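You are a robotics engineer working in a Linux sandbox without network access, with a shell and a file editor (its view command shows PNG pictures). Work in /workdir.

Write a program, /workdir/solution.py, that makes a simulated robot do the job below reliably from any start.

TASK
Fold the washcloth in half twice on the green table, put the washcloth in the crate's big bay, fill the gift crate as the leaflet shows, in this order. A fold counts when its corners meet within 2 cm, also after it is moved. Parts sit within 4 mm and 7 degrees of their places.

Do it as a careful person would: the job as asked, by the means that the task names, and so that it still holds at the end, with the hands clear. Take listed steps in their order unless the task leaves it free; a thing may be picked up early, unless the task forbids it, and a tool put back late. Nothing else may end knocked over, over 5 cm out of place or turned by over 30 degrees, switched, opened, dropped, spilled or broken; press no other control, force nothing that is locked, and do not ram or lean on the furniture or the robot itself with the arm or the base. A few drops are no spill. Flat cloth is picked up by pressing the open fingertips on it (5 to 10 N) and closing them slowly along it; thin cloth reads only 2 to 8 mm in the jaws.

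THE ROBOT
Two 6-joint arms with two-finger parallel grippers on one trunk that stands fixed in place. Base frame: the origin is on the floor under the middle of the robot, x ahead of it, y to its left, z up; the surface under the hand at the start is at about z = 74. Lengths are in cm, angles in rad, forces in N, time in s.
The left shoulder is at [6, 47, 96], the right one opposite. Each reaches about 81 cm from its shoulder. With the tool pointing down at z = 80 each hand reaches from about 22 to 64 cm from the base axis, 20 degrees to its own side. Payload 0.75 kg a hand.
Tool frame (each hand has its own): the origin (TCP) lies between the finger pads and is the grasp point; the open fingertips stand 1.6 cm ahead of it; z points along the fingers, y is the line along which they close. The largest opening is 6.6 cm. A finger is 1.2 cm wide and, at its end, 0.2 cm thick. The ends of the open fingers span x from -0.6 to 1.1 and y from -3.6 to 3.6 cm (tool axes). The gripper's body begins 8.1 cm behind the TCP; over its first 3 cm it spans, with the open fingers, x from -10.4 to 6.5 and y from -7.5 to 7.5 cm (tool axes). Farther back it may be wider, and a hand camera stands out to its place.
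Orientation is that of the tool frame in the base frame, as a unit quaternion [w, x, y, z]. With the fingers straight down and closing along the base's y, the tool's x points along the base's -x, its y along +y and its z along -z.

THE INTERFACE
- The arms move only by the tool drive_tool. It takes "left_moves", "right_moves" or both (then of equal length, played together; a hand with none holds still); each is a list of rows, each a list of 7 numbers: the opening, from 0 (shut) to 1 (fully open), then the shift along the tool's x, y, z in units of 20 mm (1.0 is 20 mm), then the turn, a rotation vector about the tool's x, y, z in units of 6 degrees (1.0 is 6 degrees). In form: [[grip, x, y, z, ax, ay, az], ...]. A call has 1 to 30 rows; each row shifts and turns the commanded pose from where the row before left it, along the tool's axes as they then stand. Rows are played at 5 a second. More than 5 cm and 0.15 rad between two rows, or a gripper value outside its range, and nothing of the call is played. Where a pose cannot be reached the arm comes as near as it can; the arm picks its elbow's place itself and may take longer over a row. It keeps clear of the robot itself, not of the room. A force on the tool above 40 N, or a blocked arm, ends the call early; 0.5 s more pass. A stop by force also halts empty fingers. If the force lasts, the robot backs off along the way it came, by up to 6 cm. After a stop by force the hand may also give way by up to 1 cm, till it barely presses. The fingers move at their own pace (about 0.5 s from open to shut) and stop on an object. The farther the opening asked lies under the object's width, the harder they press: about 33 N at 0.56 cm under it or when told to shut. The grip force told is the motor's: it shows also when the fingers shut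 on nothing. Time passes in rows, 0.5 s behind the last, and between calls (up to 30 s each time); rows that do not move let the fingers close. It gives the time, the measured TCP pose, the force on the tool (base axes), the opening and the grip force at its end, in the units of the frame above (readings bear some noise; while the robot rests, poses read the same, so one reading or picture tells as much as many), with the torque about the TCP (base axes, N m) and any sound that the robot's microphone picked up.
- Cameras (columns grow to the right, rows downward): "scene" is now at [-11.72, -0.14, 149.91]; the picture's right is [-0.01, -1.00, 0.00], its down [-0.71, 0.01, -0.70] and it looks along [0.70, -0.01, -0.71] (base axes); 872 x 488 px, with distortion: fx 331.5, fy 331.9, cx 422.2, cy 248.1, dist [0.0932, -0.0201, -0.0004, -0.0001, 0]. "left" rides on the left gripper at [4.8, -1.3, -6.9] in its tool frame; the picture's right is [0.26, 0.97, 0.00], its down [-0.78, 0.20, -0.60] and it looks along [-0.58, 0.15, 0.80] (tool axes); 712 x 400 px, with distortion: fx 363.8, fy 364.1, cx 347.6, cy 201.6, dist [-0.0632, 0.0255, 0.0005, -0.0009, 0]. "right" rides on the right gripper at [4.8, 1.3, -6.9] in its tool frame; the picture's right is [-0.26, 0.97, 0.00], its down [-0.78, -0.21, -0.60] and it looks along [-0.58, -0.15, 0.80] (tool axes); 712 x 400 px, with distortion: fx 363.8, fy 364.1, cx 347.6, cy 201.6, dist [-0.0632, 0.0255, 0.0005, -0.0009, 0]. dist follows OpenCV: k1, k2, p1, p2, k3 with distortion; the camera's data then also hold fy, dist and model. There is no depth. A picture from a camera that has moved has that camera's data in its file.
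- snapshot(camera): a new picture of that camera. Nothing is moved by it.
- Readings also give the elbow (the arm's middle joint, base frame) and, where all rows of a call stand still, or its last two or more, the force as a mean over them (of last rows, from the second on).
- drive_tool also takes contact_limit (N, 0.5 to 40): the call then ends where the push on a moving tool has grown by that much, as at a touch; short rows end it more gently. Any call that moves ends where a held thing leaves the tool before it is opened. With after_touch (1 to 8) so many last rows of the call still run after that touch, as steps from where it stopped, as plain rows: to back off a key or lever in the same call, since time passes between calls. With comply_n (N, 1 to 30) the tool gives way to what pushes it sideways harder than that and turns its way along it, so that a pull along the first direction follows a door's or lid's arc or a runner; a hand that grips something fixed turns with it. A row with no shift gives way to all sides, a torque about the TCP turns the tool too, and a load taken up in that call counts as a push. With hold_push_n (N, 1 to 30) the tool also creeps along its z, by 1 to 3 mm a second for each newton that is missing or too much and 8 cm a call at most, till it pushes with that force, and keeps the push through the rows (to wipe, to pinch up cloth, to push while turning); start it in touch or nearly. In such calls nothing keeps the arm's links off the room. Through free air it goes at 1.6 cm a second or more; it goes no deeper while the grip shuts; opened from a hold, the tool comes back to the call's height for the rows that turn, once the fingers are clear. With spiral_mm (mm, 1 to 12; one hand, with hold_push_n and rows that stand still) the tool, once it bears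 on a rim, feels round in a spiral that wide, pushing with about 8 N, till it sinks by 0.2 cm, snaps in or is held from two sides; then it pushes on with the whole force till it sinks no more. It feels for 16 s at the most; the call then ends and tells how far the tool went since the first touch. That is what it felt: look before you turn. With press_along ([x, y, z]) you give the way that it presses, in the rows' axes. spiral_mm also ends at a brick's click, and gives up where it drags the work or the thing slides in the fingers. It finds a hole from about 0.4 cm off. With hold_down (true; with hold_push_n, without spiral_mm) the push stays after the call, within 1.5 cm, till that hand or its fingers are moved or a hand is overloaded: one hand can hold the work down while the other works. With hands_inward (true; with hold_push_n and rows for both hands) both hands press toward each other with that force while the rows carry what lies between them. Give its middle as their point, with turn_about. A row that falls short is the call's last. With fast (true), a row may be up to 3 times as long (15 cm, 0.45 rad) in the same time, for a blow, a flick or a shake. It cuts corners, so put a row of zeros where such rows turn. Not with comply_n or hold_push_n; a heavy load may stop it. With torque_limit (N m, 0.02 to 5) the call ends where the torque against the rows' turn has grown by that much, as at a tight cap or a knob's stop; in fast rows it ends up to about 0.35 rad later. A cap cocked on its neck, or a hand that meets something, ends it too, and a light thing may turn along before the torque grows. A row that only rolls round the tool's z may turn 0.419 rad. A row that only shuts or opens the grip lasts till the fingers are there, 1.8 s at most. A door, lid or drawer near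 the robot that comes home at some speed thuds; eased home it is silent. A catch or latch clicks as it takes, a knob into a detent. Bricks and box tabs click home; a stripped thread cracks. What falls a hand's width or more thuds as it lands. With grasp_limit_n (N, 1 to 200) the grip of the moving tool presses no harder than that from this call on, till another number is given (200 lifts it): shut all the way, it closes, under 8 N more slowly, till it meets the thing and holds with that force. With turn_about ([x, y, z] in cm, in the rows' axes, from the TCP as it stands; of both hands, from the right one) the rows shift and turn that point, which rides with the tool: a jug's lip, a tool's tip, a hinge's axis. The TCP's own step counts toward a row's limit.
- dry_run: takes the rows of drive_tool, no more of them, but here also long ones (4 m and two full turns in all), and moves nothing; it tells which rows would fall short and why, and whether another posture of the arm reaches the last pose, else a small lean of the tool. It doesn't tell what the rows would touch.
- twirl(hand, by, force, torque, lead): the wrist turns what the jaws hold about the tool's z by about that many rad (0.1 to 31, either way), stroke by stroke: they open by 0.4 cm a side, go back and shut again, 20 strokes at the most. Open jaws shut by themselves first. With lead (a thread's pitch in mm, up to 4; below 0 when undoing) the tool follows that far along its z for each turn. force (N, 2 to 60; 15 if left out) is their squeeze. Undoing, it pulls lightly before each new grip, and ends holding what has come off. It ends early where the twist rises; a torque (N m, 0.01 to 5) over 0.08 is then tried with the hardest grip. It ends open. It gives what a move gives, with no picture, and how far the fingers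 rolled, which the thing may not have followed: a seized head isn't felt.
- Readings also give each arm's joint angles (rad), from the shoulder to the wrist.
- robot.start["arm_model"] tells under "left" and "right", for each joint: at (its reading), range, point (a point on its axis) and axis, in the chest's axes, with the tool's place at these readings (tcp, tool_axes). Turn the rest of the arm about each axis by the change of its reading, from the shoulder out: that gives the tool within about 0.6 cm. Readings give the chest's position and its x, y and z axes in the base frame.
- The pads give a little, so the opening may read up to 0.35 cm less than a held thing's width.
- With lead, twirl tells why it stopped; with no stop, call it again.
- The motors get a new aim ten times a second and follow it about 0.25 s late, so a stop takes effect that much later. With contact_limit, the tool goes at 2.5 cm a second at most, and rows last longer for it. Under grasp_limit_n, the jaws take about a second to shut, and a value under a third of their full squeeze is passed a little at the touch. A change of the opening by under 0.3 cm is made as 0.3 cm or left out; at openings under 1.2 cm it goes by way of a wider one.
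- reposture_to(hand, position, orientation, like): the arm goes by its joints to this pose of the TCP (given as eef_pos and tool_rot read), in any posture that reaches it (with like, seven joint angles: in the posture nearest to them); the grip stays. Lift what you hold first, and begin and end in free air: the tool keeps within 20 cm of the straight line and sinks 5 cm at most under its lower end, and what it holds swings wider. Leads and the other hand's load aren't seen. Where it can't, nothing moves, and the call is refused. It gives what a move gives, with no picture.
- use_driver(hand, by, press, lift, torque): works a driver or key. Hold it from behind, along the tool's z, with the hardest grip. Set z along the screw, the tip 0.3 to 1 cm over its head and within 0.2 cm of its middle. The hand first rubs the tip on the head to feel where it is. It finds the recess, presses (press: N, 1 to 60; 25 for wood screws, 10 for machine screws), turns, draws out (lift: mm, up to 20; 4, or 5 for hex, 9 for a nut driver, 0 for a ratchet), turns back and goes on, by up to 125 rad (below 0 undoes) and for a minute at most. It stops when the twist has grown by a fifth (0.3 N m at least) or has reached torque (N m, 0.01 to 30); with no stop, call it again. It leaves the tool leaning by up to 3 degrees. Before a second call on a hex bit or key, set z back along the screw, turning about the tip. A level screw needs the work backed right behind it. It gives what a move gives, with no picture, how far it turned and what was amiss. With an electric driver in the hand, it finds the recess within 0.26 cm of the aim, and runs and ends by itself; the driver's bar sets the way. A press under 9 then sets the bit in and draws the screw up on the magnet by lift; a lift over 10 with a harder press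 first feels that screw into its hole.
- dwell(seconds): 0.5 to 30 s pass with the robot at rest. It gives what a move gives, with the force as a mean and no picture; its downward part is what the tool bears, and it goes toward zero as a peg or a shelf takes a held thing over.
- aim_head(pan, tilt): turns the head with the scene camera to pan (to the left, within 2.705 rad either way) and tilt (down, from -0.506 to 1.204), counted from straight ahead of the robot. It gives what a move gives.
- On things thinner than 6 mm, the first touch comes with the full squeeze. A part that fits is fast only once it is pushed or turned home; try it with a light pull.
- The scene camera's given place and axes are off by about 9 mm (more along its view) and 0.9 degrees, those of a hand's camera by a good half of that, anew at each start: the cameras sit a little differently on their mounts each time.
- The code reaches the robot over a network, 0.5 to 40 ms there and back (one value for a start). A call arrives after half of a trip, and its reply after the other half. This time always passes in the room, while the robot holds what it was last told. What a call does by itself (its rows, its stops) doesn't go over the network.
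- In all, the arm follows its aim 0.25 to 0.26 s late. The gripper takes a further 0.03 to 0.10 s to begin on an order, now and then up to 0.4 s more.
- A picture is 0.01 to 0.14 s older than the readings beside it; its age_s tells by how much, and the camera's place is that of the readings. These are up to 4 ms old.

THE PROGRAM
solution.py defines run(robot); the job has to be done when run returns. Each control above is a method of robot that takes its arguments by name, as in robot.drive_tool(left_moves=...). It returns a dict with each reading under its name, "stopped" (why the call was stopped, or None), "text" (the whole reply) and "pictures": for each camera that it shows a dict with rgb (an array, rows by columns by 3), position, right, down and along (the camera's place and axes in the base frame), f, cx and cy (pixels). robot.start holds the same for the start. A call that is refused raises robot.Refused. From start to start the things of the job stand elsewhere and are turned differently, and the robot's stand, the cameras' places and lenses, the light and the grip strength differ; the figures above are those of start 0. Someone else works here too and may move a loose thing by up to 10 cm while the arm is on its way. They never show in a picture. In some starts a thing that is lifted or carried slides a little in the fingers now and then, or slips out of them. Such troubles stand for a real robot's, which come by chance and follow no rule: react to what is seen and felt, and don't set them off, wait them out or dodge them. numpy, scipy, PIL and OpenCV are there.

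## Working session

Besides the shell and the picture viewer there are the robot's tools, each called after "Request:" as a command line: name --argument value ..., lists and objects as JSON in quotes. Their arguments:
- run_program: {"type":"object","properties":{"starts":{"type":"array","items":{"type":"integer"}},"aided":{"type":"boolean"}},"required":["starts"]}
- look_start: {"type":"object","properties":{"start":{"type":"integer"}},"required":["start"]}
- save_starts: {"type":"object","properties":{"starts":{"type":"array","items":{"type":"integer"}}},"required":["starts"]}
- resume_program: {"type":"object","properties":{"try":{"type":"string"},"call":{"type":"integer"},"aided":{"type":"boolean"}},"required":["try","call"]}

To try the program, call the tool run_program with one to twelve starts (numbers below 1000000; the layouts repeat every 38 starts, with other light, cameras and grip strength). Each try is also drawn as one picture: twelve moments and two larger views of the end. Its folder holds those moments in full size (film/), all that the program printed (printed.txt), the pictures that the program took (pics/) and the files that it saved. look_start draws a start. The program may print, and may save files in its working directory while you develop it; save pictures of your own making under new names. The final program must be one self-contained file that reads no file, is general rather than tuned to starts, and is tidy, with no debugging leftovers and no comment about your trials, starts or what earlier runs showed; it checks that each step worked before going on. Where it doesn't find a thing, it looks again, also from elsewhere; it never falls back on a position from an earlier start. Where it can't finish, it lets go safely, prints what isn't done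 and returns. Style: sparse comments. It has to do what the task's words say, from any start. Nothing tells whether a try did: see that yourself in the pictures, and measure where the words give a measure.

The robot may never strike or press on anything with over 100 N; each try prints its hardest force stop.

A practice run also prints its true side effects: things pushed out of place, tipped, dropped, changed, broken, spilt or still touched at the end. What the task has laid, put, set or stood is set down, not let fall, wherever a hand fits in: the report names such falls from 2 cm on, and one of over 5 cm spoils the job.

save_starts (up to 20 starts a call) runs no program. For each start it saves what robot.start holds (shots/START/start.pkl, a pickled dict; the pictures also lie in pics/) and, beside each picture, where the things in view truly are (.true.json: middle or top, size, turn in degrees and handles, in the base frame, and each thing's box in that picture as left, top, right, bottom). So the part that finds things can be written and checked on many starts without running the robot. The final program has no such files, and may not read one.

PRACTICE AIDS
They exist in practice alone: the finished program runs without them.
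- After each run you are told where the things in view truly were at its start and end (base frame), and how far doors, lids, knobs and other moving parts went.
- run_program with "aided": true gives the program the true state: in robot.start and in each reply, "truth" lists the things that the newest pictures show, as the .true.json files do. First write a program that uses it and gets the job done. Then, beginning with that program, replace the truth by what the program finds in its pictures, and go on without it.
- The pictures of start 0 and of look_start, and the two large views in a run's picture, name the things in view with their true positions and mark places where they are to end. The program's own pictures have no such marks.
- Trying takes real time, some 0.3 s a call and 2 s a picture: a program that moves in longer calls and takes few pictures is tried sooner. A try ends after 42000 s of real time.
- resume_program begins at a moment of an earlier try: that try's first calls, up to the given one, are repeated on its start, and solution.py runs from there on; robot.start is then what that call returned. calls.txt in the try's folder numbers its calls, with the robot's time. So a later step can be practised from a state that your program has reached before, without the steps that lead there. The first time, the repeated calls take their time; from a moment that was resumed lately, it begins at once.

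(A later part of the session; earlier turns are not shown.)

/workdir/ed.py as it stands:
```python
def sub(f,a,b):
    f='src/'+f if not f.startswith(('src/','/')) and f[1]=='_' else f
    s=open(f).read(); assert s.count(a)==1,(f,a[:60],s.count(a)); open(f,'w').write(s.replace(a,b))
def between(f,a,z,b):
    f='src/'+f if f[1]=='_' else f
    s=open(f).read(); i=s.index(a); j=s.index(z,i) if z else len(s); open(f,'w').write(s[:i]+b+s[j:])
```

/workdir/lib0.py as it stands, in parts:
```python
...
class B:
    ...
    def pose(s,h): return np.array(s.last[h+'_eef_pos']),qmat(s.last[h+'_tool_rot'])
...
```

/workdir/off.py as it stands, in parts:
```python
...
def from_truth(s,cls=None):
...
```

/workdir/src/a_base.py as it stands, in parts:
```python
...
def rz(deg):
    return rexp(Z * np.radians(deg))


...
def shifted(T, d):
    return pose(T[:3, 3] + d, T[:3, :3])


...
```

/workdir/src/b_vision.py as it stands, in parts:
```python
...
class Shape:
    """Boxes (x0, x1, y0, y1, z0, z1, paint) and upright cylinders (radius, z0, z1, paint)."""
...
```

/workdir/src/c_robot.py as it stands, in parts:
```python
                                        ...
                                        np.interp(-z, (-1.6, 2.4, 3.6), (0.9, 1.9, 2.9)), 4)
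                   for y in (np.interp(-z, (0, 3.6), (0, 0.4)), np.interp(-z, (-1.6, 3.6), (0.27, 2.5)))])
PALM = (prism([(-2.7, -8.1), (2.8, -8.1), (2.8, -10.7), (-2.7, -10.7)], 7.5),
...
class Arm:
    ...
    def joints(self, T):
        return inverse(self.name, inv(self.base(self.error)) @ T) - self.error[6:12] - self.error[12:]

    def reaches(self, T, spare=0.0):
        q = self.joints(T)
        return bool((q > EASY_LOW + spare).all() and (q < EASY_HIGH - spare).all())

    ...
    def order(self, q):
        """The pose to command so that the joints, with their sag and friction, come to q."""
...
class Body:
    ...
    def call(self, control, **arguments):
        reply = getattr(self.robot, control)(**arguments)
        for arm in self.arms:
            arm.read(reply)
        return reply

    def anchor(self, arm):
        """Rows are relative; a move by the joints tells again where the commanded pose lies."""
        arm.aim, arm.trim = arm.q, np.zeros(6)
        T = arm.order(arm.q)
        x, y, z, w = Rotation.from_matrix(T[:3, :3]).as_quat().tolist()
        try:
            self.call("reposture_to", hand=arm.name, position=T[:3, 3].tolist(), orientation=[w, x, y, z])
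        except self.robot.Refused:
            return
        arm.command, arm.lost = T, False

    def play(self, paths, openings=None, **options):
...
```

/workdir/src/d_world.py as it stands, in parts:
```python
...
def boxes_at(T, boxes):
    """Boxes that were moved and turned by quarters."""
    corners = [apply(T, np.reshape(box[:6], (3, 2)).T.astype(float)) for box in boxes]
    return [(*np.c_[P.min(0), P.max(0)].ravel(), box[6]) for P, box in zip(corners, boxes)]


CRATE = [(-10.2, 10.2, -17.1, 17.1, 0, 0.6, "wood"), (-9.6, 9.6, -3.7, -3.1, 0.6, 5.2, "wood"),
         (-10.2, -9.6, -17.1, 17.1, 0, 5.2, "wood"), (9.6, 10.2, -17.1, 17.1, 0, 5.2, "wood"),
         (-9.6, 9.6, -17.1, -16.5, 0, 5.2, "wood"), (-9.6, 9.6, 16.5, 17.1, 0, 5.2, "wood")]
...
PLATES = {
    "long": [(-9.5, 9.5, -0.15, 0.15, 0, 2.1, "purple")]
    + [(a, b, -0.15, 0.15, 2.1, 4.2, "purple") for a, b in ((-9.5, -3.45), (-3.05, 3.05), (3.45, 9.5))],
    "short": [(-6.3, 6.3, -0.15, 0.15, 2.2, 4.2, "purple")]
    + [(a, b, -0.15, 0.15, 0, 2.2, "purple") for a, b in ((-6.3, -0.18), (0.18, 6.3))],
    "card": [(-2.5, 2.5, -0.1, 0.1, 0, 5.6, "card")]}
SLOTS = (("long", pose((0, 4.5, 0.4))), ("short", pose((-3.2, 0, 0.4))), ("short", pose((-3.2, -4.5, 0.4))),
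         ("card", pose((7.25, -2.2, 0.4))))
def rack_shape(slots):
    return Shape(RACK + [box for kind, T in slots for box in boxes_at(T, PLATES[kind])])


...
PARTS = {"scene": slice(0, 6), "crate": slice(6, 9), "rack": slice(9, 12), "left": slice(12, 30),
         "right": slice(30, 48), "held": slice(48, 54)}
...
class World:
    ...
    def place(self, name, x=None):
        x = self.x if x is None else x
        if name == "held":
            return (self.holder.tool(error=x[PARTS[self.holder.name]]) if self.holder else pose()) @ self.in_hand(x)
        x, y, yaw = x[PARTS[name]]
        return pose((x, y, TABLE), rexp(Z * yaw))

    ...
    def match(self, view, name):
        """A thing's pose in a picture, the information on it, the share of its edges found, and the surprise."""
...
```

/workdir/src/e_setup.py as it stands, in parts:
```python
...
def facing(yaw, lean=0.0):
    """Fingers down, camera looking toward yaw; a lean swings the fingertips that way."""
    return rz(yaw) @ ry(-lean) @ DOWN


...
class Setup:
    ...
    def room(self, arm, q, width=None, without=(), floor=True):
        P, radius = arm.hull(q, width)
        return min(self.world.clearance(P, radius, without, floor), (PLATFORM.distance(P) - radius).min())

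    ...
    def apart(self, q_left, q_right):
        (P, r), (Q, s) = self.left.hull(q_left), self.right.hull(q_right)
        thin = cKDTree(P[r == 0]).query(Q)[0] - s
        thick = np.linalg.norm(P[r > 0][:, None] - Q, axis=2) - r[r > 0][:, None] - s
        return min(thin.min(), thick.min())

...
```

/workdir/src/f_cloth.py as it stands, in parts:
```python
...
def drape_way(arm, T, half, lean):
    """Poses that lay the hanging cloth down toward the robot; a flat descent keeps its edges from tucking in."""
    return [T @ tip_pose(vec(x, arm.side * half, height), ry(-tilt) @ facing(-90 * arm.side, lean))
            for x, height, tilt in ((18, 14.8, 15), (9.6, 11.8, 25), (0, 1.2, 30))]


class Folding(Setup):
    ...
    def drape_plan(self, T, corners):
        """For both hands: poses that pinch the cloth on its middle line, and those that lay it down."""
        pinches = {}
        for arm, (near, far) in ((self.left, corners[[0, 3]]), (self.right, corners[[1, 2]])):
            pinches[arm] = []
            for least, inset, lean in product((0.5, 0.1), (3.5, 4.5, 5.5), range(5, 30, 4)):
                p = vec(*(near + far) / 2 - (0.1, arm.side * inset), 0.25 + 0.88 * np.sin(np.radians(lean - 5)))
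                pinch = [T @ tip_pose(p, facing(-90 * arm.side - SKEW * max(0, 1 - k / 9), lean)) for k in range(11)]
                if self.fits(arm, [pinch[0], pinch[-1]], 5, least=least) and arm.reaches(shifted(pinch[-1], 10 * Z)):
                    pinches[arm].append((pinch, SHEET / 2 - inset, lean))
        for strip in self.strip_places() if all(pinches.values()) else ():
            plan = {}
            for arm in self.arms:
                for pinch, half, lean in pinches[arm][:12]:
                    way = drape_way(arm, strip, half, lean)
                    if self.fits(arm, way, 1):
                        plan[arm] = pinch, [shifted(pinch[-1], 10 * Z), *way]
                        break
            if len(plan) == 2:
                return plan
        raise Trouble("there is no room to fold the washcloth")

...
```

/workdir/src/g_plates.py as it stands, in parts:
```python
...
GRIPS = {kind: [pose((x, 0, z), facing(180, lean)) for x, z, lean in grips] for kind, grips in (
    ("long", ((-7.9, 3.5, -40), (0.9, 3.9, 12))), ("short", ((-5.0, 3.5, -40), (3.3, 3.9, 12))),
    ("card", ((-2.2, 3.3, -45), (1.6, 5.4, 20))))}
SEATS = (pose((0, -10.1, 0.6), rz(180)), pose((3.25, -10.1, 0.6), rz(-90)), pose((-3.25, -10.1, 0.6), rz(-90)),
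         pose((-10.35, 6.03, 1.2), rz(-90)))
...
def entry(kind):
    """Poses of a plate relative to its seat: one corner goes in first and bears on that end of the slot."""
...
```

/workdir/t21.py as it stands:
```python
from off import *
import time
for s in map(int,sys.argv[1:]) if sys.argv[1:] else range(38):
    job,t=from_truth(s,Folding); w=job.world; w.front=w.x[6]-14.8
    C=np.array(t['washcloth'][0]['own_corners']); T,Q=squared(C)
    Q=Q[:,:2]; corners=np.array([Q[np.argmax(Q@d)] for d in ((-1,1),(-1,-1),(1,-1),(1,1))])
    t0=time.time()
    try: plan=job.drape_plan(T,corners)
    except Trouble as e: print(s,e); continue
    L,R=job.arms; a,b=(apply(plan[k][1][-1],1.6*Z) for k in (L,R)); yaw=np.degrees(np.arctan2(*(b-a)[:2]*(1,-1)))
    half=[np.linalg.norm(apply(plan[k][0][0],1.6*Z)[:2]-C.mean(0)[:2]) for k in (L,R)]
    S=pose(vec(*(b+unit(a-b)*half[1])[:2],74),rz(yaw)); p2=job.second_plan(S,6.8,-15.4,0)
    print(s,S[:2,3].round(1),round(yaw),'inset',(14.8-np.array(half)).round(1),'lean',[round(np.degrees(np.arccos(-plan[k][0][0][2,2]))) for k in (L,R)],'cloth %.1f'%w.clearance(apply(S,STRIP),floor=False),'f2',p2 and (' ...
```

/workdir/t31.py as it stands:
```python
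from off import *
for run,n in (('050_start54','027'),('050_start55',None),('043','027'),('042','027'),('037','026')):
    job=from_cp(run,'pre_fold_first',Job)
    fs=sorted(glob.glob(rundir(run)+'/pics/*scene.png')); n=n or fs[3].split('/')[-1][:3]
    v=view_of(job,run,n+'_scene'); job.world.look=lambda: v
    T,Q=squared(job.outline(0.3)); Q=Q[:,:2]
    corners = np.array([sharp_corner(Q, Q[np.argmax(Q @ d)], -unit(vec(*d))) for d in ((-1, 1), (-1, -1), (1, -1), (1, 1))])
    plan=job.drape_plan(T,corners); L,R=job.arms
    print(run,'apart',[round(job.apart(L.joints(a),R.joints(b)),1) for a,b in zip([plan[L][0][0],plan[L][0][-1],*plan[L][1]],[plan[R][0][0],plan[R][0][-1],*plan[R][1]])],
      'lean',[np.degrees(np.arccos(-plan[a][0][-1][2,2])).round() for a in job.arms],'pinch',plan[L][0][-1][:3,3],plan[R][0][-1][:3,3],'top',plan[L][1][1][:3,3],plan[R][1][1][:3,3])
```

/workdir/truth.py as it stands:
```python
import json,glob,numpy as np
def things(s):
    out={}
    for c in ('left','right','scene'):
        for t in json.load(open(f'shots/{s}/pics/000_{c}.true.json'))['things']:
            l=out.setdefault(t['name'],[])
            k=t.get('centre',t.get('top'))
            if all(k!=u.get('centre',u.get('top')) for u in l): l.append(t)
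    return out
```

```bash
cd /workdir && cp -r src tmp/src_ctx9 && (time python3 t21.py) 2>&1 | tail -24
```

```text
0 [33.5  5.2] 5 inset [3.7 3.7] lean [5, 9] cloth 0.1 f2 ('-0.1', 5, 10.5) 3s | 1 [32.  6.] 0 inset [3.7 3.7] lean [5, 5] cloth 0.7 f2 ('0.1', 5, 9.0) 1s
2 [32.  -3.2] 0 inset [3.7 3.7] lean [5, 5] cloth 3.0 f2 ('0.9', 5, 0.0) 2s | 3 [32.  -3.2] 0 inset [3.7 3.7] lean [5, 5] cloth 3.0 f2 ('0.9', 5, 0.0) 2s
4 [35. -4.] 5 inset [3.7 4.7] lean [9, 5] cloth 1.0 f2 ('0.5', 5, 1.5) 1s | 5 [35.   1.4] 5 inset [3.7 3.7] lean [5, 5] cloth 1.1 f2 ('0.9', 5, 7.5) 1s
6 [32.  -3.2] 0 inset [3.7 3.7] lean [5, 5] cloth 3.0 f2 ('0.9', 5, 0.0) 2s | 7 [32.   6.8] 0 inset [3.7 3.7] lean [5, 5] cloth 3.0 f2 ('0.9', 5, 9.0) 2s
8 [32.   6.8] 0 inset [3.7 3.7] lean [5, 5] cloth 3.0 f2 ('0.9', 5, 9.0) 2s | 9 [32.   6.8] 0 inset [3.7 3.7] lean [5, 13] cloth 3.0 f2 ('0.9', 5, 10.5) 2s
10 [32.   5.6] 0 inset [3.7 3.7] lean [5, 5] cloth 0.1 f2 ('-0.1', 5, 9.0) 2s | 11 [37.9  8.8] -15 inset [3.7 3.7] lean [25, 5] cloth 2.1 f2 ('1.6', 15, 11.6) 4s
12 [32.   6.8] 0 inset [3.7 3.7] lean [5, 5] cloth 2.0 f2 ('0.9', 5, 10.5) 2s | 13 [32.   5.6] 0 inset [3.7 3.7] lean [5, 17] cloth 0.3 f2 ('-0.1', 5, 9.0) 1s
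14 [33.5  4.8] 10 inset [4.7 3.7] lean [5, 9] cloth 0.5 f2 ('-0.1', 5, 10.3) 3s | 15 [35.  6.] 5 inset [3.7 3.7] lean [5, 13] cloth 1.0 f2 ('0.5', 5, 12.0) 1s
16 [32.   1.8] 0 inset [3.7 3.7] lean [5, 5] cloth 3.0 f2 ('0.9', 5, 4.5) 1s | 17 [32.   6.8] 0 inset [3.7 4.7] lean [5, 5] cloth 3.0 f2 ('0.9', 5, 9.0) 3s
18 [32.   1.8] 0 inset [3.7 3.7] lean [5, 5] cloth 3.0 f2 ('0.9', 5, 4.5) 2s | 19 [32.   6.8] 0 inset [3.7 3.7] lean [5, 5] cloth 0.8 f2 ('0.9', 5, 10.5) 1s
20 [32.   5.7] 0 inset [3.6 3.6] lean [5, 5] cloth -0.1 f2 ('-0.1', 5, 9.0) 2s | 21 [32.   6.8] 0 inset [3.7 3.7] lean [5, 17] cloth 1.1 f2 ('0.9', 5, 9.0) 1s
22 [32.  -3.2] 0 inset [3.7 3.7] lean [5, 5] cloth 3.0 f2 ('0.9', 5, 0.0) 2s | 23 [32.   6.8] 0 inset [3.7 3.7] lean [5, 5] cloth 2.9 f2 ('0.9', 5, 9.0) 2s
24 [32.   6.8] 0 inset [3.7 3.7] lean [5, 5] cloth 2.3 f2 ('0.9', 5, 10.5) 2s | 25 [32.  -3.2] 0 inset [3.7 3.7] lean [5, 5] cloth 3.0 f2 ('0.9', 5, 0.0) 2s
26 [32.  -3.2] 0 inset [3.7 3.7] lean [5, 5] cloth 3.0 f2 ('0.9', 5, 0.0) 2s | 27 [32.   5.6] 0 inset [3.7 3.7] lean [5, 5] cloth -0.0 f2 ('-0.1', 5, 9.0) 3s
28 [32.   6.8] 0 inset [3.7 3.7] lean [5, 5] cloth 3.0 f2 ('0.9', 5, 9.0) 2s | 29 [32.   6.8] 0 inset [3.7 3.7] lean [5, 9] cloth 1.5 f2 ('0.9', 5, 9.0) 1s
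30 [33.5  4.8] 10 inset [3.7 3.7] lean [17, 9] cloth 0.4 f2 ('-0.1', 5, 10.3) 6s | 31 [32.   6.8] 0 inset [3.7 3.7] lean [5, 5] cloth 1.0 f2 ('0.9', 5, 10.5) 1s
32 [33.5  6. ] 5 inset [3.7 3.7] lean [5, 5] cloth 1.0 f2 ('0.5', 5, 10.5) 1s | 33 [35.   0.1] 5 inset [3.8 3.8] lean [5, 5] cloth 0.3 f2 ('-0.1', 5, 6.0) 1s
34 [32.   6.4] 0 inset [3.7 3.7] lean [5, 5] cloth 0.8 f2 ('0.5', 5, 9.0) 1s | 35 [32.   1.8] 0 inset [3.7 3.7] lean [5, 5] cloth 3.0 f2 ('0.9', 5, 4.5) 2s
36 [32.   6.8] 0 inset [3.7 3.7] lean [5, 5] cloth 2.9 f2 ('0.9', 5, 9.0) 2s | 37 [32.   6.8] 0 inset [3.7 3.7] lean [5, 5] cloth 3.0 f2 ('0.9', 5, 10.5) 2s

real	1m19.003s
user	1m18.888s
sys	0m0.164s
```

```bash
cd /workdir && python3 - <<'E'
from ed import *
sub('c_robot.py','''        """Rows are relative; a move by the joints tells again where the commanded pose lies."""
        arm.aim, arm.trim = arm.q, np.zeros(6)
        T = arm.order(arm.q)
        x, y, z, w = Rotation.from_matrix(T[:3, :3]).as_quat().tolist()
        try:
            self.call("reposture_to", hand=arm.name, position=T[:3, 3].tolist(), orientation=[w, x, y, z])
        except self.robot.Refused:
            return
        arm.command, arm.lost = T, False
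''','''        """Rows are relative; a move by the joints sets the commanded pose anew. Failing that, it is estimated."""
        arm.aim, arm.trim = arm.q, np.zeros(6)
        T = arm.command = arm.order(arm.q)
        x, y, z, w = Rotation.from_matrix(T[:3, :3]).as_quat().tolist()
        try:
            self.call("reposture_to", hand=arm.name, position=T[:3, 3].tolist(), orientation=[w, x, y, z])
        except self.robot.Refused:
            arm.lost = True
        else:
            arm.lost = False
''')
sub('f_cloth.py',"range(5, 30, 4)):","(9, 13, 5, 17, 21, 25, 29)):")
sub('f_cloth.py',"((18, 14.8, 15), (9.6, 11.8, 25), (0, 1.2, 30))]","((19, 15.8, 12), (18, 14.8, 15), (9.6, 11.8, 25), (0, 1.2, 30))]")
sub('f_cloth.py',"pinches[arm][:12]","pinches[arm][:14]")
E
python3 t31.py; (time python3 t21.py) 2>&1 | tail -24
```

```text
050_start54 apart [np.float64(5.9), np.float64(4.0), np.float64(4.0), np.float64(4.3), np.float64(4.3), np.float64(4.3), np.float64(4.3)] lean [np.float64(9.0), np.float64(9.0)] pinch [50.18 12.16 75.89] [ 49.34 -10.54  75.89] top [50.67 13.13 91.35] [50.67 -9.97 91.35]
050_start55 apart [np.float64(5.2), np.float64(3.0), np.float64(3.0), np.float64(3.3), np.float64(3.3), np.float64(3.3), np.float64(3.3)] lean [np.float64(9.0), np.float64(9.0)] pinch [39.95 16.   75.89] [39.85 -5.75 75.89] top [50.67 19.15 91.35] [50.67 -2.95 91.35]
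043 apart [np.float64(6.3), np.float64(5.2), np.float64(5.2), np.float64(5.5), np.float64(5.5), np.float64(5.5), np.float64(5.5)] lean [np.float64(9.0), np.float64(13.0)] pinch [51.75 15.45 75.89] [52.05 -7.46 75.93] top [50.67 18.24 91.35] [50.68 -4.97 91.32]
042 apart [np.float64(5.8), np.float64(3.1), np.float64(3.1), np.float64(3.4), np.float64(3.4), np.float64(3.4), np.float64(3.4)] lean [np.float64(9.0), np.float64(5.0)] pinch [44.73  5.74 75.89] [ 44.02 -16.94  75.84] top [50.67  8.59 91.35] [ 50.67 -14.4   91.36]
037 apart [np.float64(5.8), np.float64(4.0), np.float64(4.0), np.float64(4.3), np.float64(4.3), np.float64(4.3), np.float64(4.3)] lean [np.float64(9.0), np.float64(9.0)] pinch [41.94 16.62 75.89] [41.42 -6.12 75.89] top [50.67 17.74 91.35] [50.67 -5.36 91.35]
0 [33.5  5.2] 5 inset [3.7 3.7] lean [9, 13] cloth 0.1 f2 ('-0.1', 5, 10.5) 3s | 1 [32.  6.] 0 inset [3.7 3.7] lean [9, 9] cloth 0.7 f2 ('0.1', 5, 9.0) 2s
2 [32.  -3.2] 0 inset [3.7 3.7] lean [9, 9] cloth 3.0 f2 ('0.9', 5, 0.0) 3s | 3 [32.  -3.2] 0 inset [3.7 3.7] lean [9, 9] cloth 3.0 f2 ('0.9', 5, 0.0) 2s
4 [35. -4.] 5 inset [3.7 4.7] lean [9, 5] cloth 1.0 f2 ('0.5', 5, 1.5) 1s | 5 [35.   1.4] 5 inset [3.7 3.7] lean [9, 9] cloth 1.1 f2 ('0.9', 5, 7.5) 1s
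6 [32.  -3.2] 0 inset [3.7 3.7] lean [9, 9] cloth 3.0 f2 ('0.9', 5, 0.0) 2s | 7 [32.   6.8] 0 inset [3.7 3.7] lean [9, 9] cloth 3.0 f2 ('0.9', 5, 9.0) 3s
8 [32.   6.8] 0 inset [3.7 3.7] lean [9, 9] cloth 3.0 f2 ('0.9', 5, 9.0) 3s | 9 [32.   6.8] 0 inset [3.7 3.7] lean [9, 13] cloth 3.0 f2 ('0.9', 5, 10.5) 2s
10 [32.   5.6] 0 inset [3.7 3.7] lean [9, 9] cloth 0.1 f2 ('-0.1', 5, 9.0) 2s | 11 [37.9  8.8] -15 inset [3.7 3.7] lean [25, 9] cloth 2.1 f2 ('1.6', 15, 11.6) 4s
12 [32.   6.8] 0 inset [3.7 3.7] lean [9, 9] cloth 2.0 f2 ('0.9', 5, 10.5) 3s | 13 [32.   5.6] 0 inset [3.7 3.7] lean [9, 17] cloth 0.3 f2 ('-0.1', 5, 9.0) 2s
14 [33.5  5.2] 5 inset [4.7 3.7] lean [9, 13] cloth 0.5 f2 ('-0.1', 5, 10.5) 6s | 15 [33.5  6. ] 5 inset [3.7 3.7] lean [9, 13] cloth 0.9 f2 ('0.5', 5, 10.5) 2s
16 [32.   1.8] 0 inset [3.7 3.7] lean [9, 9] cloth 3.0 f2 ('0.9', 5, 4.5) 1s | 17 [32.   6.8] 0 inset [3.7 4.7] lean [9, 9] cloth 3.0 f2 ('0.9', 5, 9.0) 3s
18 [32.   1.8] 0 inset [3.7 3.7] lean [9, 9] cloth 3.0 f2 ('0.9', 5, 4.5) 3s | 19 [32.   6.8] 0 inset [3.7 3.7] lean [9, 9] cloth 0.8 f2 ('0.9', 5, 10.5) 2s
20 [32.   5.7] 0 inset [3.6 3.6] lean [9, 9] cloth -0.1 f2 ('-0.1', 5, 9.0) 2s | 21 [32.   6.8] 0 inset [3.7 3.7] lean [9, 17] cloth 1.1 f2 ('0.9', 5, 9.0) 1s
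22 [32.  -3.2] 0 inset [3.7 3.7] lean [9, 9] cloth 3.0 f2 ('0.9', 5, 0.0) 3s | 23 [32.   6.8] 0 inset [3.7 3.7] lean [9, 9] cloth 2.9 f2 ('0.9', 5, 9.0) 2s
24 [32.   6.8] 0 inset [3.7 3.7] lean [9, 9] cloth 2.3 f2 ('0.9', 5, 10.5) 2s | 25 [32.  -3.2] 0 inset [3.7 3.7] lean [9, 9] cloth 3.0 f2 ('0.9', 5, 0.0) 3s
26 [32.  -3.2] 0 inset [3.7 3.7] lean [9, 5] cloth 3.0 f2 ('0.9', 5, 0.0) 3s | 27 [32.   5.6] 0 inset [3.7 3.7] lean [5, 9] cloth -0.0 f2 ('-0.1', 5, 9.0) 3s
28 [32.   6.8] 0 inset [3.7 3.7] lean [9, 9] cloth 3.0 f2 ('0.9', 5, 9.0) 3s | 29 [32.   6.8] 0 inset [3.7 3.7] lean [9, 9] cloth 1.5 f2 ('0.9', 5, 9.0) 2s
30 [32.  6.] 0 inset [3.7 3.7] lean [9, 9] cloth 0.2 f2 ('0.1', 5, 9.0) 7s | 31 [32.   6.8] 0 inset [3.7 3.7] lean [9, 9] cloth 1.0 f2 ('0.9', 5, 10.5) 2s
32 [33.5  6. ] 5 inset [3.7 3.7] lean [9, 13] cloth 1.0 f2 ('0.5', 5, 10.5) 1s | 33 [35.   0.1] 5 inset [3.8 3.8] lean [9, 9] cloth 0.3 f2 ('-0.1', 5, 6.0) 1s
34 [32.   6.4] 0 inset [3.7 3.7] lean [9, 9] cloth 0.8 f2 ('0.5', 5, 9.0) 2s | 35 [32.   1.8] 0 inset [3.7 3.7] lean [9, 9] cloth 3.0 f2 ('0.9', 5, 4.5) 3s
36 [32.   6.8] 0 inset [3.7 3.7] lean [9, 9] cloth 2.9 f2 ('0.9', 5, 9.0) 2s | 37 [32.   6.8] 0 inset [3.7 3.7] lean [9, 9] cloth 3.0 f2 ('0.9', 5, 10.5) 3s

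real	1m33.639s
user	1m33.731s
sys	0m0.056s
```

```bash
cd /workdir && python3 - <<'E'
from ed import *
sub('c_robot.py',"for y in (np.interp(-z, (0, 3.6), (0, 0.4)), np.interp(-z, (-1.6, 3.6), (0.27, 2.5)))])",
 "for y in np.linspace(np.interp(-z, (0, 3.6), (0, 0.4)), np.interp(-z, (-1.6, 3.6), (0.27, 2.5)), 4)])")
E
cat > t35.py <<'E'
from off import *
for s in range(38):
    job,t=from_truth(s,Job); w=job.world; arm=job.left; out=[]
    for index,(kind,slot) in enumerate(SLOTS):
        w.shapes['rack']=rack_shape(SLOTS[index+1:]); o=''
        for yaw in (0,180):
            T=w.place('rack')@slot@pose(R=rz(yaw))@GRIPS[kind][0]
            Us=(T,T@pose(-4.5*Z),T@pose(-6*Z),shifted(T,3*Z))
            r=''.join('.' if arm.reaches(U,0.02) else 'X' for U in Us)
            o+=' '+(r if 'X' in r else '')+'%.1f'%min(job.room(arm,arm.joints(U),2.4,(),False) for U in Us)
        out.append(o)
    print(s,w.x[PARTS['rack']].round(1),'|'.join(out))
E
python3 t35.py
```

```text
0 [37.9 32.6 -1.9]  1.0 1.0| 1.0 -0.1| 1.0 -0.1| 0.9 0.9
1 [41.1 32.8 -1.6]  1.0 1.0| 1.0 -0.1| 1.0 -0.1| 0.9 0.9
2 [44.8 32.1 -1.9]  1.0 1.0| 1.0 -0.1| 1.0 -0.1| 0.9 0.9
3 [45.3 31.9 -1.8]  1.0 1.0| 1.0 -0.1| 1.0 -0.1| 0.9 0.9
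4 [40.7 24.6 -1.2]  1.0 XXXX1.1| 1.0 -0.1| 1.0 -0.1| 0.9 XXXX1.0
5 [36.  29.8 -1.1]  1.0 1.0| 1.0 -0.1| .XX.-0.2 -0.1| 0.9 ..X.0.9
6 [41.2 26.5 -1.4]  1.0 XXXX1.0| 1.0 -0.1| 1.0 -0.1| 0.9 XXX.0.9
7 [38.8 40.5 -1.1]  1.0 1.0| 1.0 -0.1| 1.0 -0.1| 0.9 0.9
8 [40.3 38.  -2.1]  1.0 1.0| 1.0 -0.1| 1.0 -0.1| 0.9 0.9
9 [32.5 37.2 -1.8]  1.0 1.0| 1.0 -0.1| 1.0 -0.1| 0.9 0.1
10 [40.3 32.4 -1.9]  1.0 1.0| 1.0 -0.1| 1.0 -0.1| 0.9 0.9
11 [30.7 32.  -1.6]  1.0 1.0| 1.0 -0.1| 0.4 -0.1| 0.9 0.9
12 [41.2 42.2 -1.9]  1.0 1.0| 1.0 -0.1| 1.0 -0.1| 0.9 0.9
13 [45.3 31.8 -1.6]  1.0 ..X.1.0| 1.0 -0.1| 1.0 -0.1| 0.9 0.9
14 [34.9 33.  -1. ]  1.0 1.0| 0.5 -0.1| XXXX-1.9 -0.1| 0.9 0.9
15 [32.  32.8 -1.5]  1.0 1.0| 1.0 -0.1| 0.9 -0.1| 0.9 0.9
16 [41.3 32.9 -0.9]  1.0 XXX.1.0| 1.0 -0.1| .XX.0.1 -0.1| 0.9 XXXX0.9
17 [42.2 39.  -2. ]  1.0 1.0| 1.0 -0.1| 1.0 -0.1| 0.9 0.9
18 [42.7 33.7 -1.6]  1.0 1.0| 1.0 -0.1| 1.0 -0.1| 0.9 0.9
19 [40.9 34.5 -1. ]  1.0 .XX.1.0| 1.0 -0.1| 1.0 -0.1| 0.9 .XX.0.9
20 [39.  32.1 -1.2]  1.0 1.0| 1.0 -0.1| 1.0 -0.1| 0.9 0.9
21 [35.1 35.  -1.1]  1.0 1.0| 1.0 -0.1| .XXX-0.7 -0.1| 0.9 0.9
22 [32.  28.7 -1.8]  1.0 1.0| 1.0 -0.1| 1.0 -0.1| 0.9 0.6
23 [35.2 35.9 -1.6]  1.0 1.0| 1.0 -0.1| 1.0 -0.1| 0.9 0.9
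24 [39.1 36.3 -2. ]  1.0 1.0| 1.0 -0.1| 1.0 -0.1| 0.9 0.9
25 [35.5 27.1 -1. ]  1.0 .XX.1.0| ..X.0.7 -0.1| XXXX-1.6 -0.1| 0.9 XXX.0.9
26 [35.8 28.2 -1.5]  1.0 1.0| 1.0 -0.1| 1.0 -0.1| 0.9 0.9
27 [45.2 32.6 -1.9]  1.0 1.0| 1.0 -0.1| 1.0 -0.1| 0.9 0.9
28 [45.1 41.1 -1.9]  1.0 1.0| 1.0 -0.1| 1.0 -0.1| 0.9 0.9
29 [38.4 35.4 -2.1]  1.0 1.0| 1.0 -0.1| 1.0 -0.1| 0.9 0.3
30 [33.8 32.8 -1.8]  1.0 1.0| 1.0 -0.1| 1.0 -0.1| 0.9 0.9
31 [34.6 34.4 -1.8]  1.0 1.0| 1.0 -0.1| 1.0 -0.1| 0.9 0.9
32 [35.2 34.2 -2.1]  1.0 1.0| 1.0 -0.1| 1.0 -0.1| 0.9 -0.9
33 [38.2 26.6 -1.5]  1.0 1.0| 1.0 -0.1| 1.0 -0.1| 0.9 0.9
34 [44.9 33.2 -1.6]  1.0 1.0| 1.0 -0.1| 1.0 -0.1| 0.9 0.9
35 [39.6 36.6 -1.6]  1.0 1.0| 1.0 -0.1| 1.0 -0.1| 0.9 0.9
36 [43.3 36.7 -1.2]  1.0 1.0| 1.0 -0.1| 1.0 -0.1| 0.9 0.9
37 [41.5 37.4 -1.7]  1.0 1.0| 1.0 -0.1| 1.0 -0.1| 0.9 0.9
```

```bash
cd /workdir && cat > t36.py <<'E'
from off import *
job,t=from_truth(0,Job); L,R=job.arms
G=lambda x,z,lean: pose((x,0,z),facing(180,lean))
print('apart at hand-over')
for xr,lr in ((3.3,12),(3.3,18),(3.3,24),(4.0,12),(4.0,18),(4.6,12)):
    grip=G(xr,3.9,lr); meeting=pose((34,0,80),rz(-90))@pose(-xr*X); o=[]
    for xl,ll in ((-5,-40),(-5,-30),(-5.5,-30),(-5.5,-25),(-5.5,-20),(-5.5,-10),(-4,-35),(-3.5,-30),(-4,-25)):
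        L.opening,R.opening=2.4,4.5
        o.append('%5.1f'%min(job.apart(L.joints(meeting@G(xl,3.5,ll)@pose(-a*Z)),R.joints(meeting@grip@pose(-b*Z))) for a,b in ((0,0),(0,3),(0,6),(3,0),(7,0))))
    print(xr,lr,*o)
for s in (5,14,16,21,25,11):
    job,t=from_truth(s,Job); w=job.world; arm=job.left
    for index in (1,2) if s==25 else (2,):
        kind,slot=SLOTS[index]; w.shapes['rack']=rack_shape(SLOTS[index+1:])
        for yaw in (0,180):
            o=''
            for xl,ll in ((-5,-40),(-5,-30),(-5.5,-30),(-5.5,-25),(-5.5,-20),(-5.5,-10),(-4,-35),(-3.5,-30),(-4,-25)):
                T=w.place('rack')@slot@pose(R=rz(yaw))@G(xl,3.5,ll)
                Us=(T,T@pose(-4.5*Z),T@pose(-6*Z),shifted(T,3*Z))
                r=''.join('.' if arm.reaches(U,0.02) else 'X' for U in Us)
                o+=' '+r+'%4.1f'%min(job.room(arm,arm.joints(U),2.4,(),False) for U in Us)
            print(s,index,'%3d'%yaw,o)
E
python3 t36.py
```

```text
apart at hand-over
3.3 12   1.6   0.2   0.4   0.3   0.3  -0.8   0.1   0.2   0.3
3.3 18   2.8   1.3   1.8   0.7   0.4   0.2   1.4   0.3   0.3
3.3 24   4.2   2.7   3.2   2.1   1.1   0.2   2.8   1.2   0.7
4.0 12   1.9   0.6   1.1   0.1   0.2  -0.1   0.7   0.4   0.2
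4.0 18   3.3   2.0   2.5   1.4   0.2   0.2   2.1   0.5   0.2
4.6 12   2.3   1.2   1.6   0.5   0.2   0.3   1.3   0.0   0.4
5 2   0  .XX.-0.2 .... 0.7 .... 0.6 .... 0.9 X... 0.9 X... 0.9 ..X. 0.8 .... 0.9 .... 0.9
5 2 180  ....-0.1 ....-0.0 ....-0.0 ....-0.0 .... 0.1 .... 0.2 ....-0.1 .... 0.4 .... 0.3
14 2   0  XXXX-1.9 XXXX-1.0 XXXX-1.2 XXXX-0.7 X... 0.4 X... 0.9 XXXX-1.3 XXX.-0.5 .XX.-0.2
14 2 180  ....-0.1 ....-0.0 ....-0.0 ....-0.0 .... 0.1 .... 0.2 ....-0.1 .... 0.4 .... 0.3
16 2   0  .XX. 0.1 .... 0.9 .... 0.9 X..X 0.9 X..X 0.9 .... 0.9 .... 1.0 ...X 0.9 X..X 0.9
16 2 180  ....-0.1 ....-0.0 ....-0.0 ....-0.0 .... 0.1 .... 0.2 ....-0.1 .... 0.4 .... 0.3
21 2   0  .XXX-0.7 .... 0.1 ....-0.1 .... 0.5 .... 0.9 X... 0.9 .X..-0.1 .... 0.5 .... 0.9
21 2 180  ....-0.1 ....-0.0 ....-0.0 ....-0.0 .... 0.1 .... 0.2 ....-0.1 .... 0.4 .... 0.3
25 1   0  ..X. 0.7 .... 0.9 .... 0.9 X... 0.9 X... 0.9 .... 0.9 .... 1.0 .... 0.9 X..X 0.9
25 1 180  ....-0.1 ....-0.1 ....-0.1 ....-0.1 .... 0.0 .... 0.1 .... 0.0 .... 0.4 .... 0.3
25 2   0  XXXX-1.6 .XXX-1.0 .XXX-1.0 XX.X-0.3 XX.X 0.4 X... 0.9 .XX.-1.0 .X.X-0.5 XX.X 0.1
25 2 180  ....-0.1 ....-0.0 ....-0.0 ....-0.0 .... 0.1 .... 0.2 ....-0.1 .... 0.4 .... 0.3
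11 2   0  .... 0.4 .... 0.6 .... 0.6 .... 0.9 .... 0.9 .... 0.9 .... 0.4 .... 0.6 .... 0.9
11 2 180  ....-0.1 ....-0.0 ....-0.0 ....-0.0 .... 0.1 .... 0.2 ....-0.1 .... 0.4 .... 0.3
```

```bash
cd /workdir && cat > t37.py <<'E'
from off import *
G=lambda x,z,lean: pose((x,0,z),facing(180,lean))
for s in (5,14,16,21,25):
    job,t=from_truth(s,Job); w=job.world; arm=job.left
    index=2; kind,slot=SLOTS[index]; w.shapes['rack']=rack_shape(SLOTS[index+1:])
    for yaw,xl,ll in ((0,-5,-40),(0,-5,-30),(0,-5.5,-20),(180,-3,-30)):
        T=w.place('rack')@slot@pose(R=rz(yaw))@G(xl,3.5,ll)
        print(s,yaw,xl,ll,T[:3,3].round(1),*(arm.joints(U).round(2) for U in (T,T@pose(-5*Z))), '%.1f'%min(job.room(arm,arm.joints(U),2.4,(),False) for U in (T,T@pose(-5*Z))))
E
python3 t37.py
```

```text
5 0 -5 -40 [28.4 35.2 77.9] [0.02 0.29 2.77 1.94 0.66 0.12] [-0.17  0.03  2.82  1.5   0.67  0.46] -0.1
5 0 -5 -30 [28.4 35.2 77.9] [0.16 0.18 2.73 1.77 0.43 0.46] [ 0.03 -0.08  2.76  1.19  0.5   0.98] 0.7
5 0 -5.5 -20 [28.1 35.6 77.9] [0.27 0.13 2.67 1.2  0.28 1.14] [ 0.2  -0.12  2.68  0.68  0.45  1.63] 0.9
5 180 -3 -30 [31.9 28.  77.9] [ 0.75  0.58  1.84 -0.19  1.22 -0.26] [ 0.77  0.54  1.73 -0.18  1.38 -0.27] 0.6
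14 0 -5 -40 [26.8 37.7 77.9] [-0.12  0.28  2.85  1.98  0.69  0.02] [-0.34 -0.01  2.89  1.46  0.69  0.4 ] -1.9
14 0 -5 -30 [26.8 37.7 77.9] [0.05 0.15 2.81 1.86 0.45 0.34] [-0.1  -0.15  2.84  1.19  0.51  0.94] -1.0
14 0 -5.5 -20 [26.6 38.1 77.9] [0.17 0.09 2.76 1.34 0.27 0.98] [ 0.09 -0.2   2.77  0.68  0.45  1.6 ] 0.4
14 180 -3 -30 [30.9 30.9 77.9] [ 0.69  0.53  1.94 -0.18  1.17 -0.23] [ 0.71  0.48  1.83 -0.16  1.33 -0.24] 0.6
16 0 -5 -40 [32.6 36.3 77.9] [0.05 0.3  2.71 2.19 0.62 0.17] [-0.1   0.05  2.79  1.79  0.57  0.47] 0.4
16 0 -5 -30 [32.6 36.3 77.9] [0.15 0.21 2.65 1.93 0.36 0.54] [ 0.06 -0.04  2.7   1.33  0.38  1.09] 0.9
16 0 -5.5 -20 [32.3 36.7 77.9] [0.23 0.18 2.58 1.12 0.23 1.42] [ 0.18 -0.05  2.6   0.62  0.38  1.89] 0.9
16 180 -3 -30 [37.7 30.2 77.9] [ 0.57  0.68  1.65 -0.15  1.33 -0.23] [ 0.59  0.65  1.52 -0.14  1.48 -0.24] 0.6
21 0 -5 -40 [27.5 40.4 77.9] [-0.3   0.29  2.78  1.63  0.69  0.12] [-0.5   0.05  2.79  1.19  0.76  0.45] -0.7
21 0 -5 -30 [27.5 40.4 77.9] [-0.14  0.17  2.76  1.51  0.5   0.43] [-0.28 -0.09  2.77  1.01  0.62  0.85] 0.1
21 0 -5.5 -20 [27.2 40.8 77.9] [0.   0.1  2.73 1.13 0.35 0.95] [-0.09 -0.15  2.72  0.67  0.54  1.37] 0.9
21 180 -3 -30 [31.  33.2 77.9] [ 0.66  0.5   2.02 -0.25  1.12 -0.29] [ 0.69  0.44  1.91 -0.22  1.28 -0.31] 0.6
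25 0 -5 -40 [27.3 31.7 77.9] [0.3  0.28 2.82 2.39 0.67 0.04] [ 0.13 -0.02  2.91  1.97  0.57  0.36] -1.6
25 0 -5 -30 [27.3 31.7 77.9] [0.4  0.17 2.75 2.22 0.37 0.35] [ 0.31 -0.12  2.81  1.46  0.33  1.06] -1.0
25 0 -5.5 -20 [27.1 32.1 77.9] [0.48 0.13 2.68 1.39 0.18 1.25] [ 0.43 -0.13  2.7   0.6   0.34  2.01] 0.4
25 180 -3 -30 [31.6 24.9 77.9] [ 0.78  0.63  1.74 -0.12  1.29 -0.17] [ 0.79  0.6   1.61 -0.11  1.45 -0.18] 0.6
```

```bash
cd /workdir && cat > t38.py <<'E'
from off import *
job,t=from_truth(0,Job); L,R=job.arms; w=job.world
G=lambda x,z,lean: pose((x,0,z),facing(180,lean))
lefts=((-3.2,3.8,-30),(-3,3.8,-32),(-3,3.8,-28),(-2.5,3.8,-35),(-2.0,3.8,-35),(-2.0,3.8,-40),(-1.5,3.8,-40),(-3.6,3.8,-25))
kind,slot=SLOTS[2]; w.shapes['rack']=rack_shape(SLOTS[3:])
print('card room',*('%5.2f'%min(job.room(L,L.joints(w.place('rack')@slot@pose(R=rz(180))@G(*l)@pose(-a*Z)),2.4,(),False) for a in np.arange(0,6,.2)) for l in lefts))
w.shapes['crate']=Shape(CRATE+boxes_at(SEATS[0],PLATES['long'])+boxes_at(SEATS[1],PLATES['short']))
for xr,lr in ((3.3,12),(3.3,22),(3.3,25),(3.3,28),(3.0,31),(3.6,22),(3.6,25)):
    grip=G(xr,3.9,lr); meeting=pose((34,0,80),rz(-90))@pose(-xr*X); o=[]
    for l in lefts:
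        L.opening,R.opening=2.4,4.5
        o.append('%5.1f'%min(job.apart(L.joints(meeting@G(*l)@pose(-a*Z)),R.joints(meeting@grip@pose(-b*Z))) for a,b in ((0,0),(0,1.5),(0,3),(0,6),(3,0),(7,0))))
    Ts=[w.place('crate')@SEATS[2]@T@grip for T in entry('short')]
    print(xr,lr,' ',*o,' crate room %.2f'%min(job.room(R,R.joints(T),1.4,(),False) for T in Ts),all(R.reaches(T) for T in Ts),R.joints(Ts[0]),R.reaches(meeting@grip))
E
python3 t38.py
```

```text
card room  0.75  0.66  1.02  0.75  1.05  0.60  0.99  0.80
3.3 12     0.4   0.2   0.1   0.1   0.3   0.4   0.1   0.1  crate room 1.21 True [-0.14  0.1   2.29  0.49  0.86 -2.05] True
3.3 22     0.4   0.6   0.3   0.8   0.3   1.4   0.9   0.4  crate room 0.78 True [-0.24  0.15  2.28  0.66  0.96 -2.27] True
3.3 25     1.1   1.3   0.5   1.5   1.0   2.2   1.7   0.5  crate room 0.67 True [-0.27  0.18  2.28  0.7   0.99 -2.32] True
3.3 28     1.8   2.1   1.2   2.3   1.8   2.6   2.2   1.2  crate room 0.53 True [-0.29  0.2   2.27  0.74  1.03 -2.38] True
3.0 31     2.3   2.5   1.7   2.7   2.3   2.3   1.8   1.7  crate room 0.47 True [-0.31  0.22  2.27  0.78  1.06 -2.42] True
3.6 22     0.7   0.9   0.0   1.1   0.6   1.7   1.2   0.1  crate room 0.54 True [-0.25  0.16  2.28  0.65  0.96 -2.27] True
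3.6 25     1.4   1.6   0.8   1.8   1.3   2.5   2.0   0.7  crate room 0.41 True [-0.28  0.18  2.28  0.7   0.99 -2.33] True
```

```bash
cd /workdir && cat > t39.py <<'E'
import glob,re,collections,numpy as np
D=collections.defaultdict(list)
for f in sorted(glob.glob('runs/04[0-3]*/log.txt')+glob.glob('runs/050*/log.txt')):
    for l in open(f):
        m=re.match(r'(\d+) observe (\w+) (\w+) ([\d.]+) ([\d.]+)',l)
        if m and int(m[1])>22: D[m[2],m[3]].append((float(m[5]),float(m[4]),f[5:16],int(m[1])))
for k,v in D.items():
    s=np.array([x[0] for x in v]); sh=np.array([x[1] for x in v]); print(k,len(v),'surprise',np.percentile(s,(50,75,90,97)).round(1),'share',np.percentile(sh,(3,10,50)).round(2)); print('    ',[x for x in sorted(v)[::-1][:9]])
E
python3 t39.py; grep -ho "crate \[[^]]*\]" runs/043*/log.txt | uniq -c;  grep -ho "crate \[[^]]*\]" runs/050_start54/log.txt | uniq -c
```

```text
('held', 'right') 188 surprise [0.6 1.4 2.3 4. ] share [0.09 0.64 0.84]
     [(4.71, 0.85, '042_start26', 215), (4.45, 0.83, '050_start55', 209), (4.3, 0.8, '042_start26', 202), (4.28, 0.73, '050_start54', 306), (4.11, 0.87, '043_start9/', 239), (4.03, 0.85, '050_start55', 250), (3.91, 0.84, '050_start55', 261), (3.83, 0.91, '050_start55', 414), (3.73, 0.93, '043_start9/', 316)]
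('crate', 'right') 101 surprise [0.7 1.4 2.2 3.3] share [0.   0.6  0.77]
     [(6.48, 0.87, '042_start26', 120), (6.14, 0.68, '043_start9/', 179), (4.01, 0.69, '043_start9/', 147), (3.28, 0.76, '042_start26', 125), (2.89, 0.71, '050_start55', 199), (2.81, 0.66, '050_start55', 186), (2.37, 0.97, '042_start26', 325), (2.33, 0.79, '050_start54', 128), (2.3, 1.0, '043_start9/', 302)]
('crate', 'None') 93 surprise [0.1 0.2 0.3 7.6] share [0.92 0.93 0.95]
     [(8.15, 0.96, '050_start55', 384), (7.98, 0.93, '050_start55', 365), (7.72, 0.95, '050_start55', 370), (7.5, 0.93, '050_start55', 379), (7.08, 0.94, '050_start55', 395), (6.22, 0.99, '050_start55', 399), (0.39, 0.95, '043_start9/', 321), (0.35, 1.0, '043_start9/', 316), (0.33, 0.97, '050_start55', 354)]
('rack', 'None') 45 surprise [ 0.3  2.   8.3 11.2] share [0.73 0.8  0.87]
     [(13.64, 0.8, '050_start54', 174), (11.64, 0.81, '050_start54', 196), (10.12, 0.82, '050_start54', 242), (10.08, 0.79, '050_start54', 220), (8.55, 0.87, '050_start54', 310), (7.99, 0.86, '050_start54', 285), (7.7, 0.85, '050_start54', 314), (7.28, 0.8, '050_start54', 264), (6.8, 0.86, '050_start54', 318)]
('rack', 'left') 20 surprise [1.2 2.2 3.5 4.1] share [0.05 0.05 0.83]
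     [(4.26, 0.77, '043_start9/', 286), (3.98, 0.79, '050_start54', 83), (3.41, 0.87, '050_start55', 338), (2.37, 0.9, '050_start55', 110), (2.21, 0.55, '050_start54', 141), (2.17, 0.84, '042_start26', 310), (1.76, 0.94, '043_start9/', 131), (1.51, 0.75, '050_start54', 145), (1.35, 0.94, '042_start26', 157)]
('held', 'None') 59 surprise [0.5 1.5 2.9 7.3] share [0.6  0.64 0.83]
     [(10.26, 0.73, '043_start9/', 311), (8.81, 0.84, '042_start26', 120), (6.76, 0.72, '050_start55', 409), (5.21, 0.79, '050_start55', 154), (3.87, 0.95, '050_start55', 345), (3.3, 0.87, '042_start26', 111), (2.86, 0.96, '050_start54', 152), (2.46, 0.94, '042_start26', 125), (2.14, 0.64, '043_start9/', 316)]
     46 crate [ 38.3 -30. ]
     39 crate [ 43.3 -35.1]
```

```bash
cd /workdir && tail -32 runs/050_start54/log.txt | cut -c1-170; ls runs/050_start54/*.pkl; ls runs/050_start54/pics | tail -24 | grep png | tr '\n' ' '
```

```text
296 observe crate right 0.74 0.40 [ 0.    0.08  0.01  0.    0.   -0.  ]
299 hover (true [ -6.6 -13.3   9. ] est [ -6.59 -13.4    9.01] yaw -158.00 -45.00 tilt 1 0.20 crate [ 43.3 -35.1])
300 low None [-0.18  0.08 -0.49  0.   -0.01  0.  ] [0.8 0.1 0.2]
304 down None [-0.06  0.1  -0.11 -0.01 -0.    0.  ] [ 0.4 -0.4  1.4] (true [ -6.4 -13.3   3.9] est [ -6.37 -13.33   3.91] yaw -158.00 -45.20 tilt 0 0.40 crate [ 43.3 -35.
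306 observe crate right 0.78 0.31 [-0.02  0.06  0.04  0.    0.   -0.  ]
306 wide 1 0.73 4.28 (0.73 4.20)
306 observe held right 0.73 4.28 [-0.09  0.01 -0.11 -0.01  0.04  0.  ]
306 placed [ 0.17 -0.01 -0.02] (true [ -6.4 -13.3   3.8] est [ -6.33 -13.37   3.78] yaw -158.00 -45.00 tilt 0 0.00 crate [ 43.3 -35.1])
306 DONE the black jar 455.50
306 CHECKPOINT s10 call 306
308 wide 1 0.04 0.77 (0.39 0.60)
308 observe rack left 0.04 0.77 [ 0.14 -0.    0.09 -0.   -0.01 -0.  ]
310 observe crate None 0.94 0.08 [-0.02 -0.01 -0.01 -0.    0.   -0.  ]
310 observe rack None 0.87 8.55 [ 0.03  0.23  0.2   0.   -0.    0.  ]
312 wide 1 0.05 0.58 (0.32 0.77)
312 observe rack left 0.05 0.58 [ 0.12 -0.    0.08 -0.   -0.   -0.  ]
314 observe crate None 0.94 0.10 [-0.03 -0.01 -0.01 -0.    0.   -0.  ]
314 observe rack None 0.85 7.70 [ 0.02  0.21  0.19  0.   -0.    0.  ]
316 wide 1 0.05 0.95 (0.32 0.85)
316 observe rack left 0.05 0.95 [ 0.15 -0.    0.1  -0.   -0.01 -0.  ]
318 observe crate None 0.94 0.12 [-0.03 -0.01 -0.01 -0.    0.   -0.  ]
318 observe rack None 0.86 6.80 [ 0.03  0.2   0.18  0.   -0.    0.  ]
320 wide 1 0.05 0.76 (0.36 0.78)
320 observe rack left 0.05 0.76 [ 0.14 -0.    0.09 -0.   -0.01 -0.  ]
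322 observe crate None 0.94 0.11 [-0.03 -0.01 -0.01 -0.    0.   -0.  ]
322 observe rack None 0.88 6.69 [ 0.02  0.2   0.18  0.   -0.    0.  ]
322 TROUBLE the gift card the rack does not stay in sight
322 CHECKPOINT trouble11 call 322
328 DONE the gift card 503.60
328 CHECKPOINT s11 call 328
328 DONE clearing the hands 503.60
328 CHECKPOINT s12 call 328
runs/050_start54/cp_pre_fold_first.pkl
runs/050_start54/cp_pre_fold_second.pkl
runs/050_start54/cp_pre_stow.pkl
runs/050_start54/cp_s0.pkl
runs/050_start54/cp_s1.pkl
runs/050_start54/cp_s10.pkl
runs/050_start54/cp_s11.pkl
runs/050_start54/cp_s12.pkl
runs/050_start54/cp_s2.pkl
runs/050_start54/cp_s3.pkl
runs/050_start54/cp_s4.pkl
runs/050_start54/cp_s5.pkl
runs/050_start54/cp_s6.pkl
runs/050_start54/cp_s7.pkl
runs/050_start54/cp_s8.pkl
runs/050_start54/cp_s9.pkl
runs/050_start54/cp_trouble11.pkl
317_right.png 321_right.png 326_right.png 337_right.png 339_left.png 341_scene.png 343_left.png 345_scene.png 347_left.png 349_scene.png 351_left.png 353_scene.png 
```

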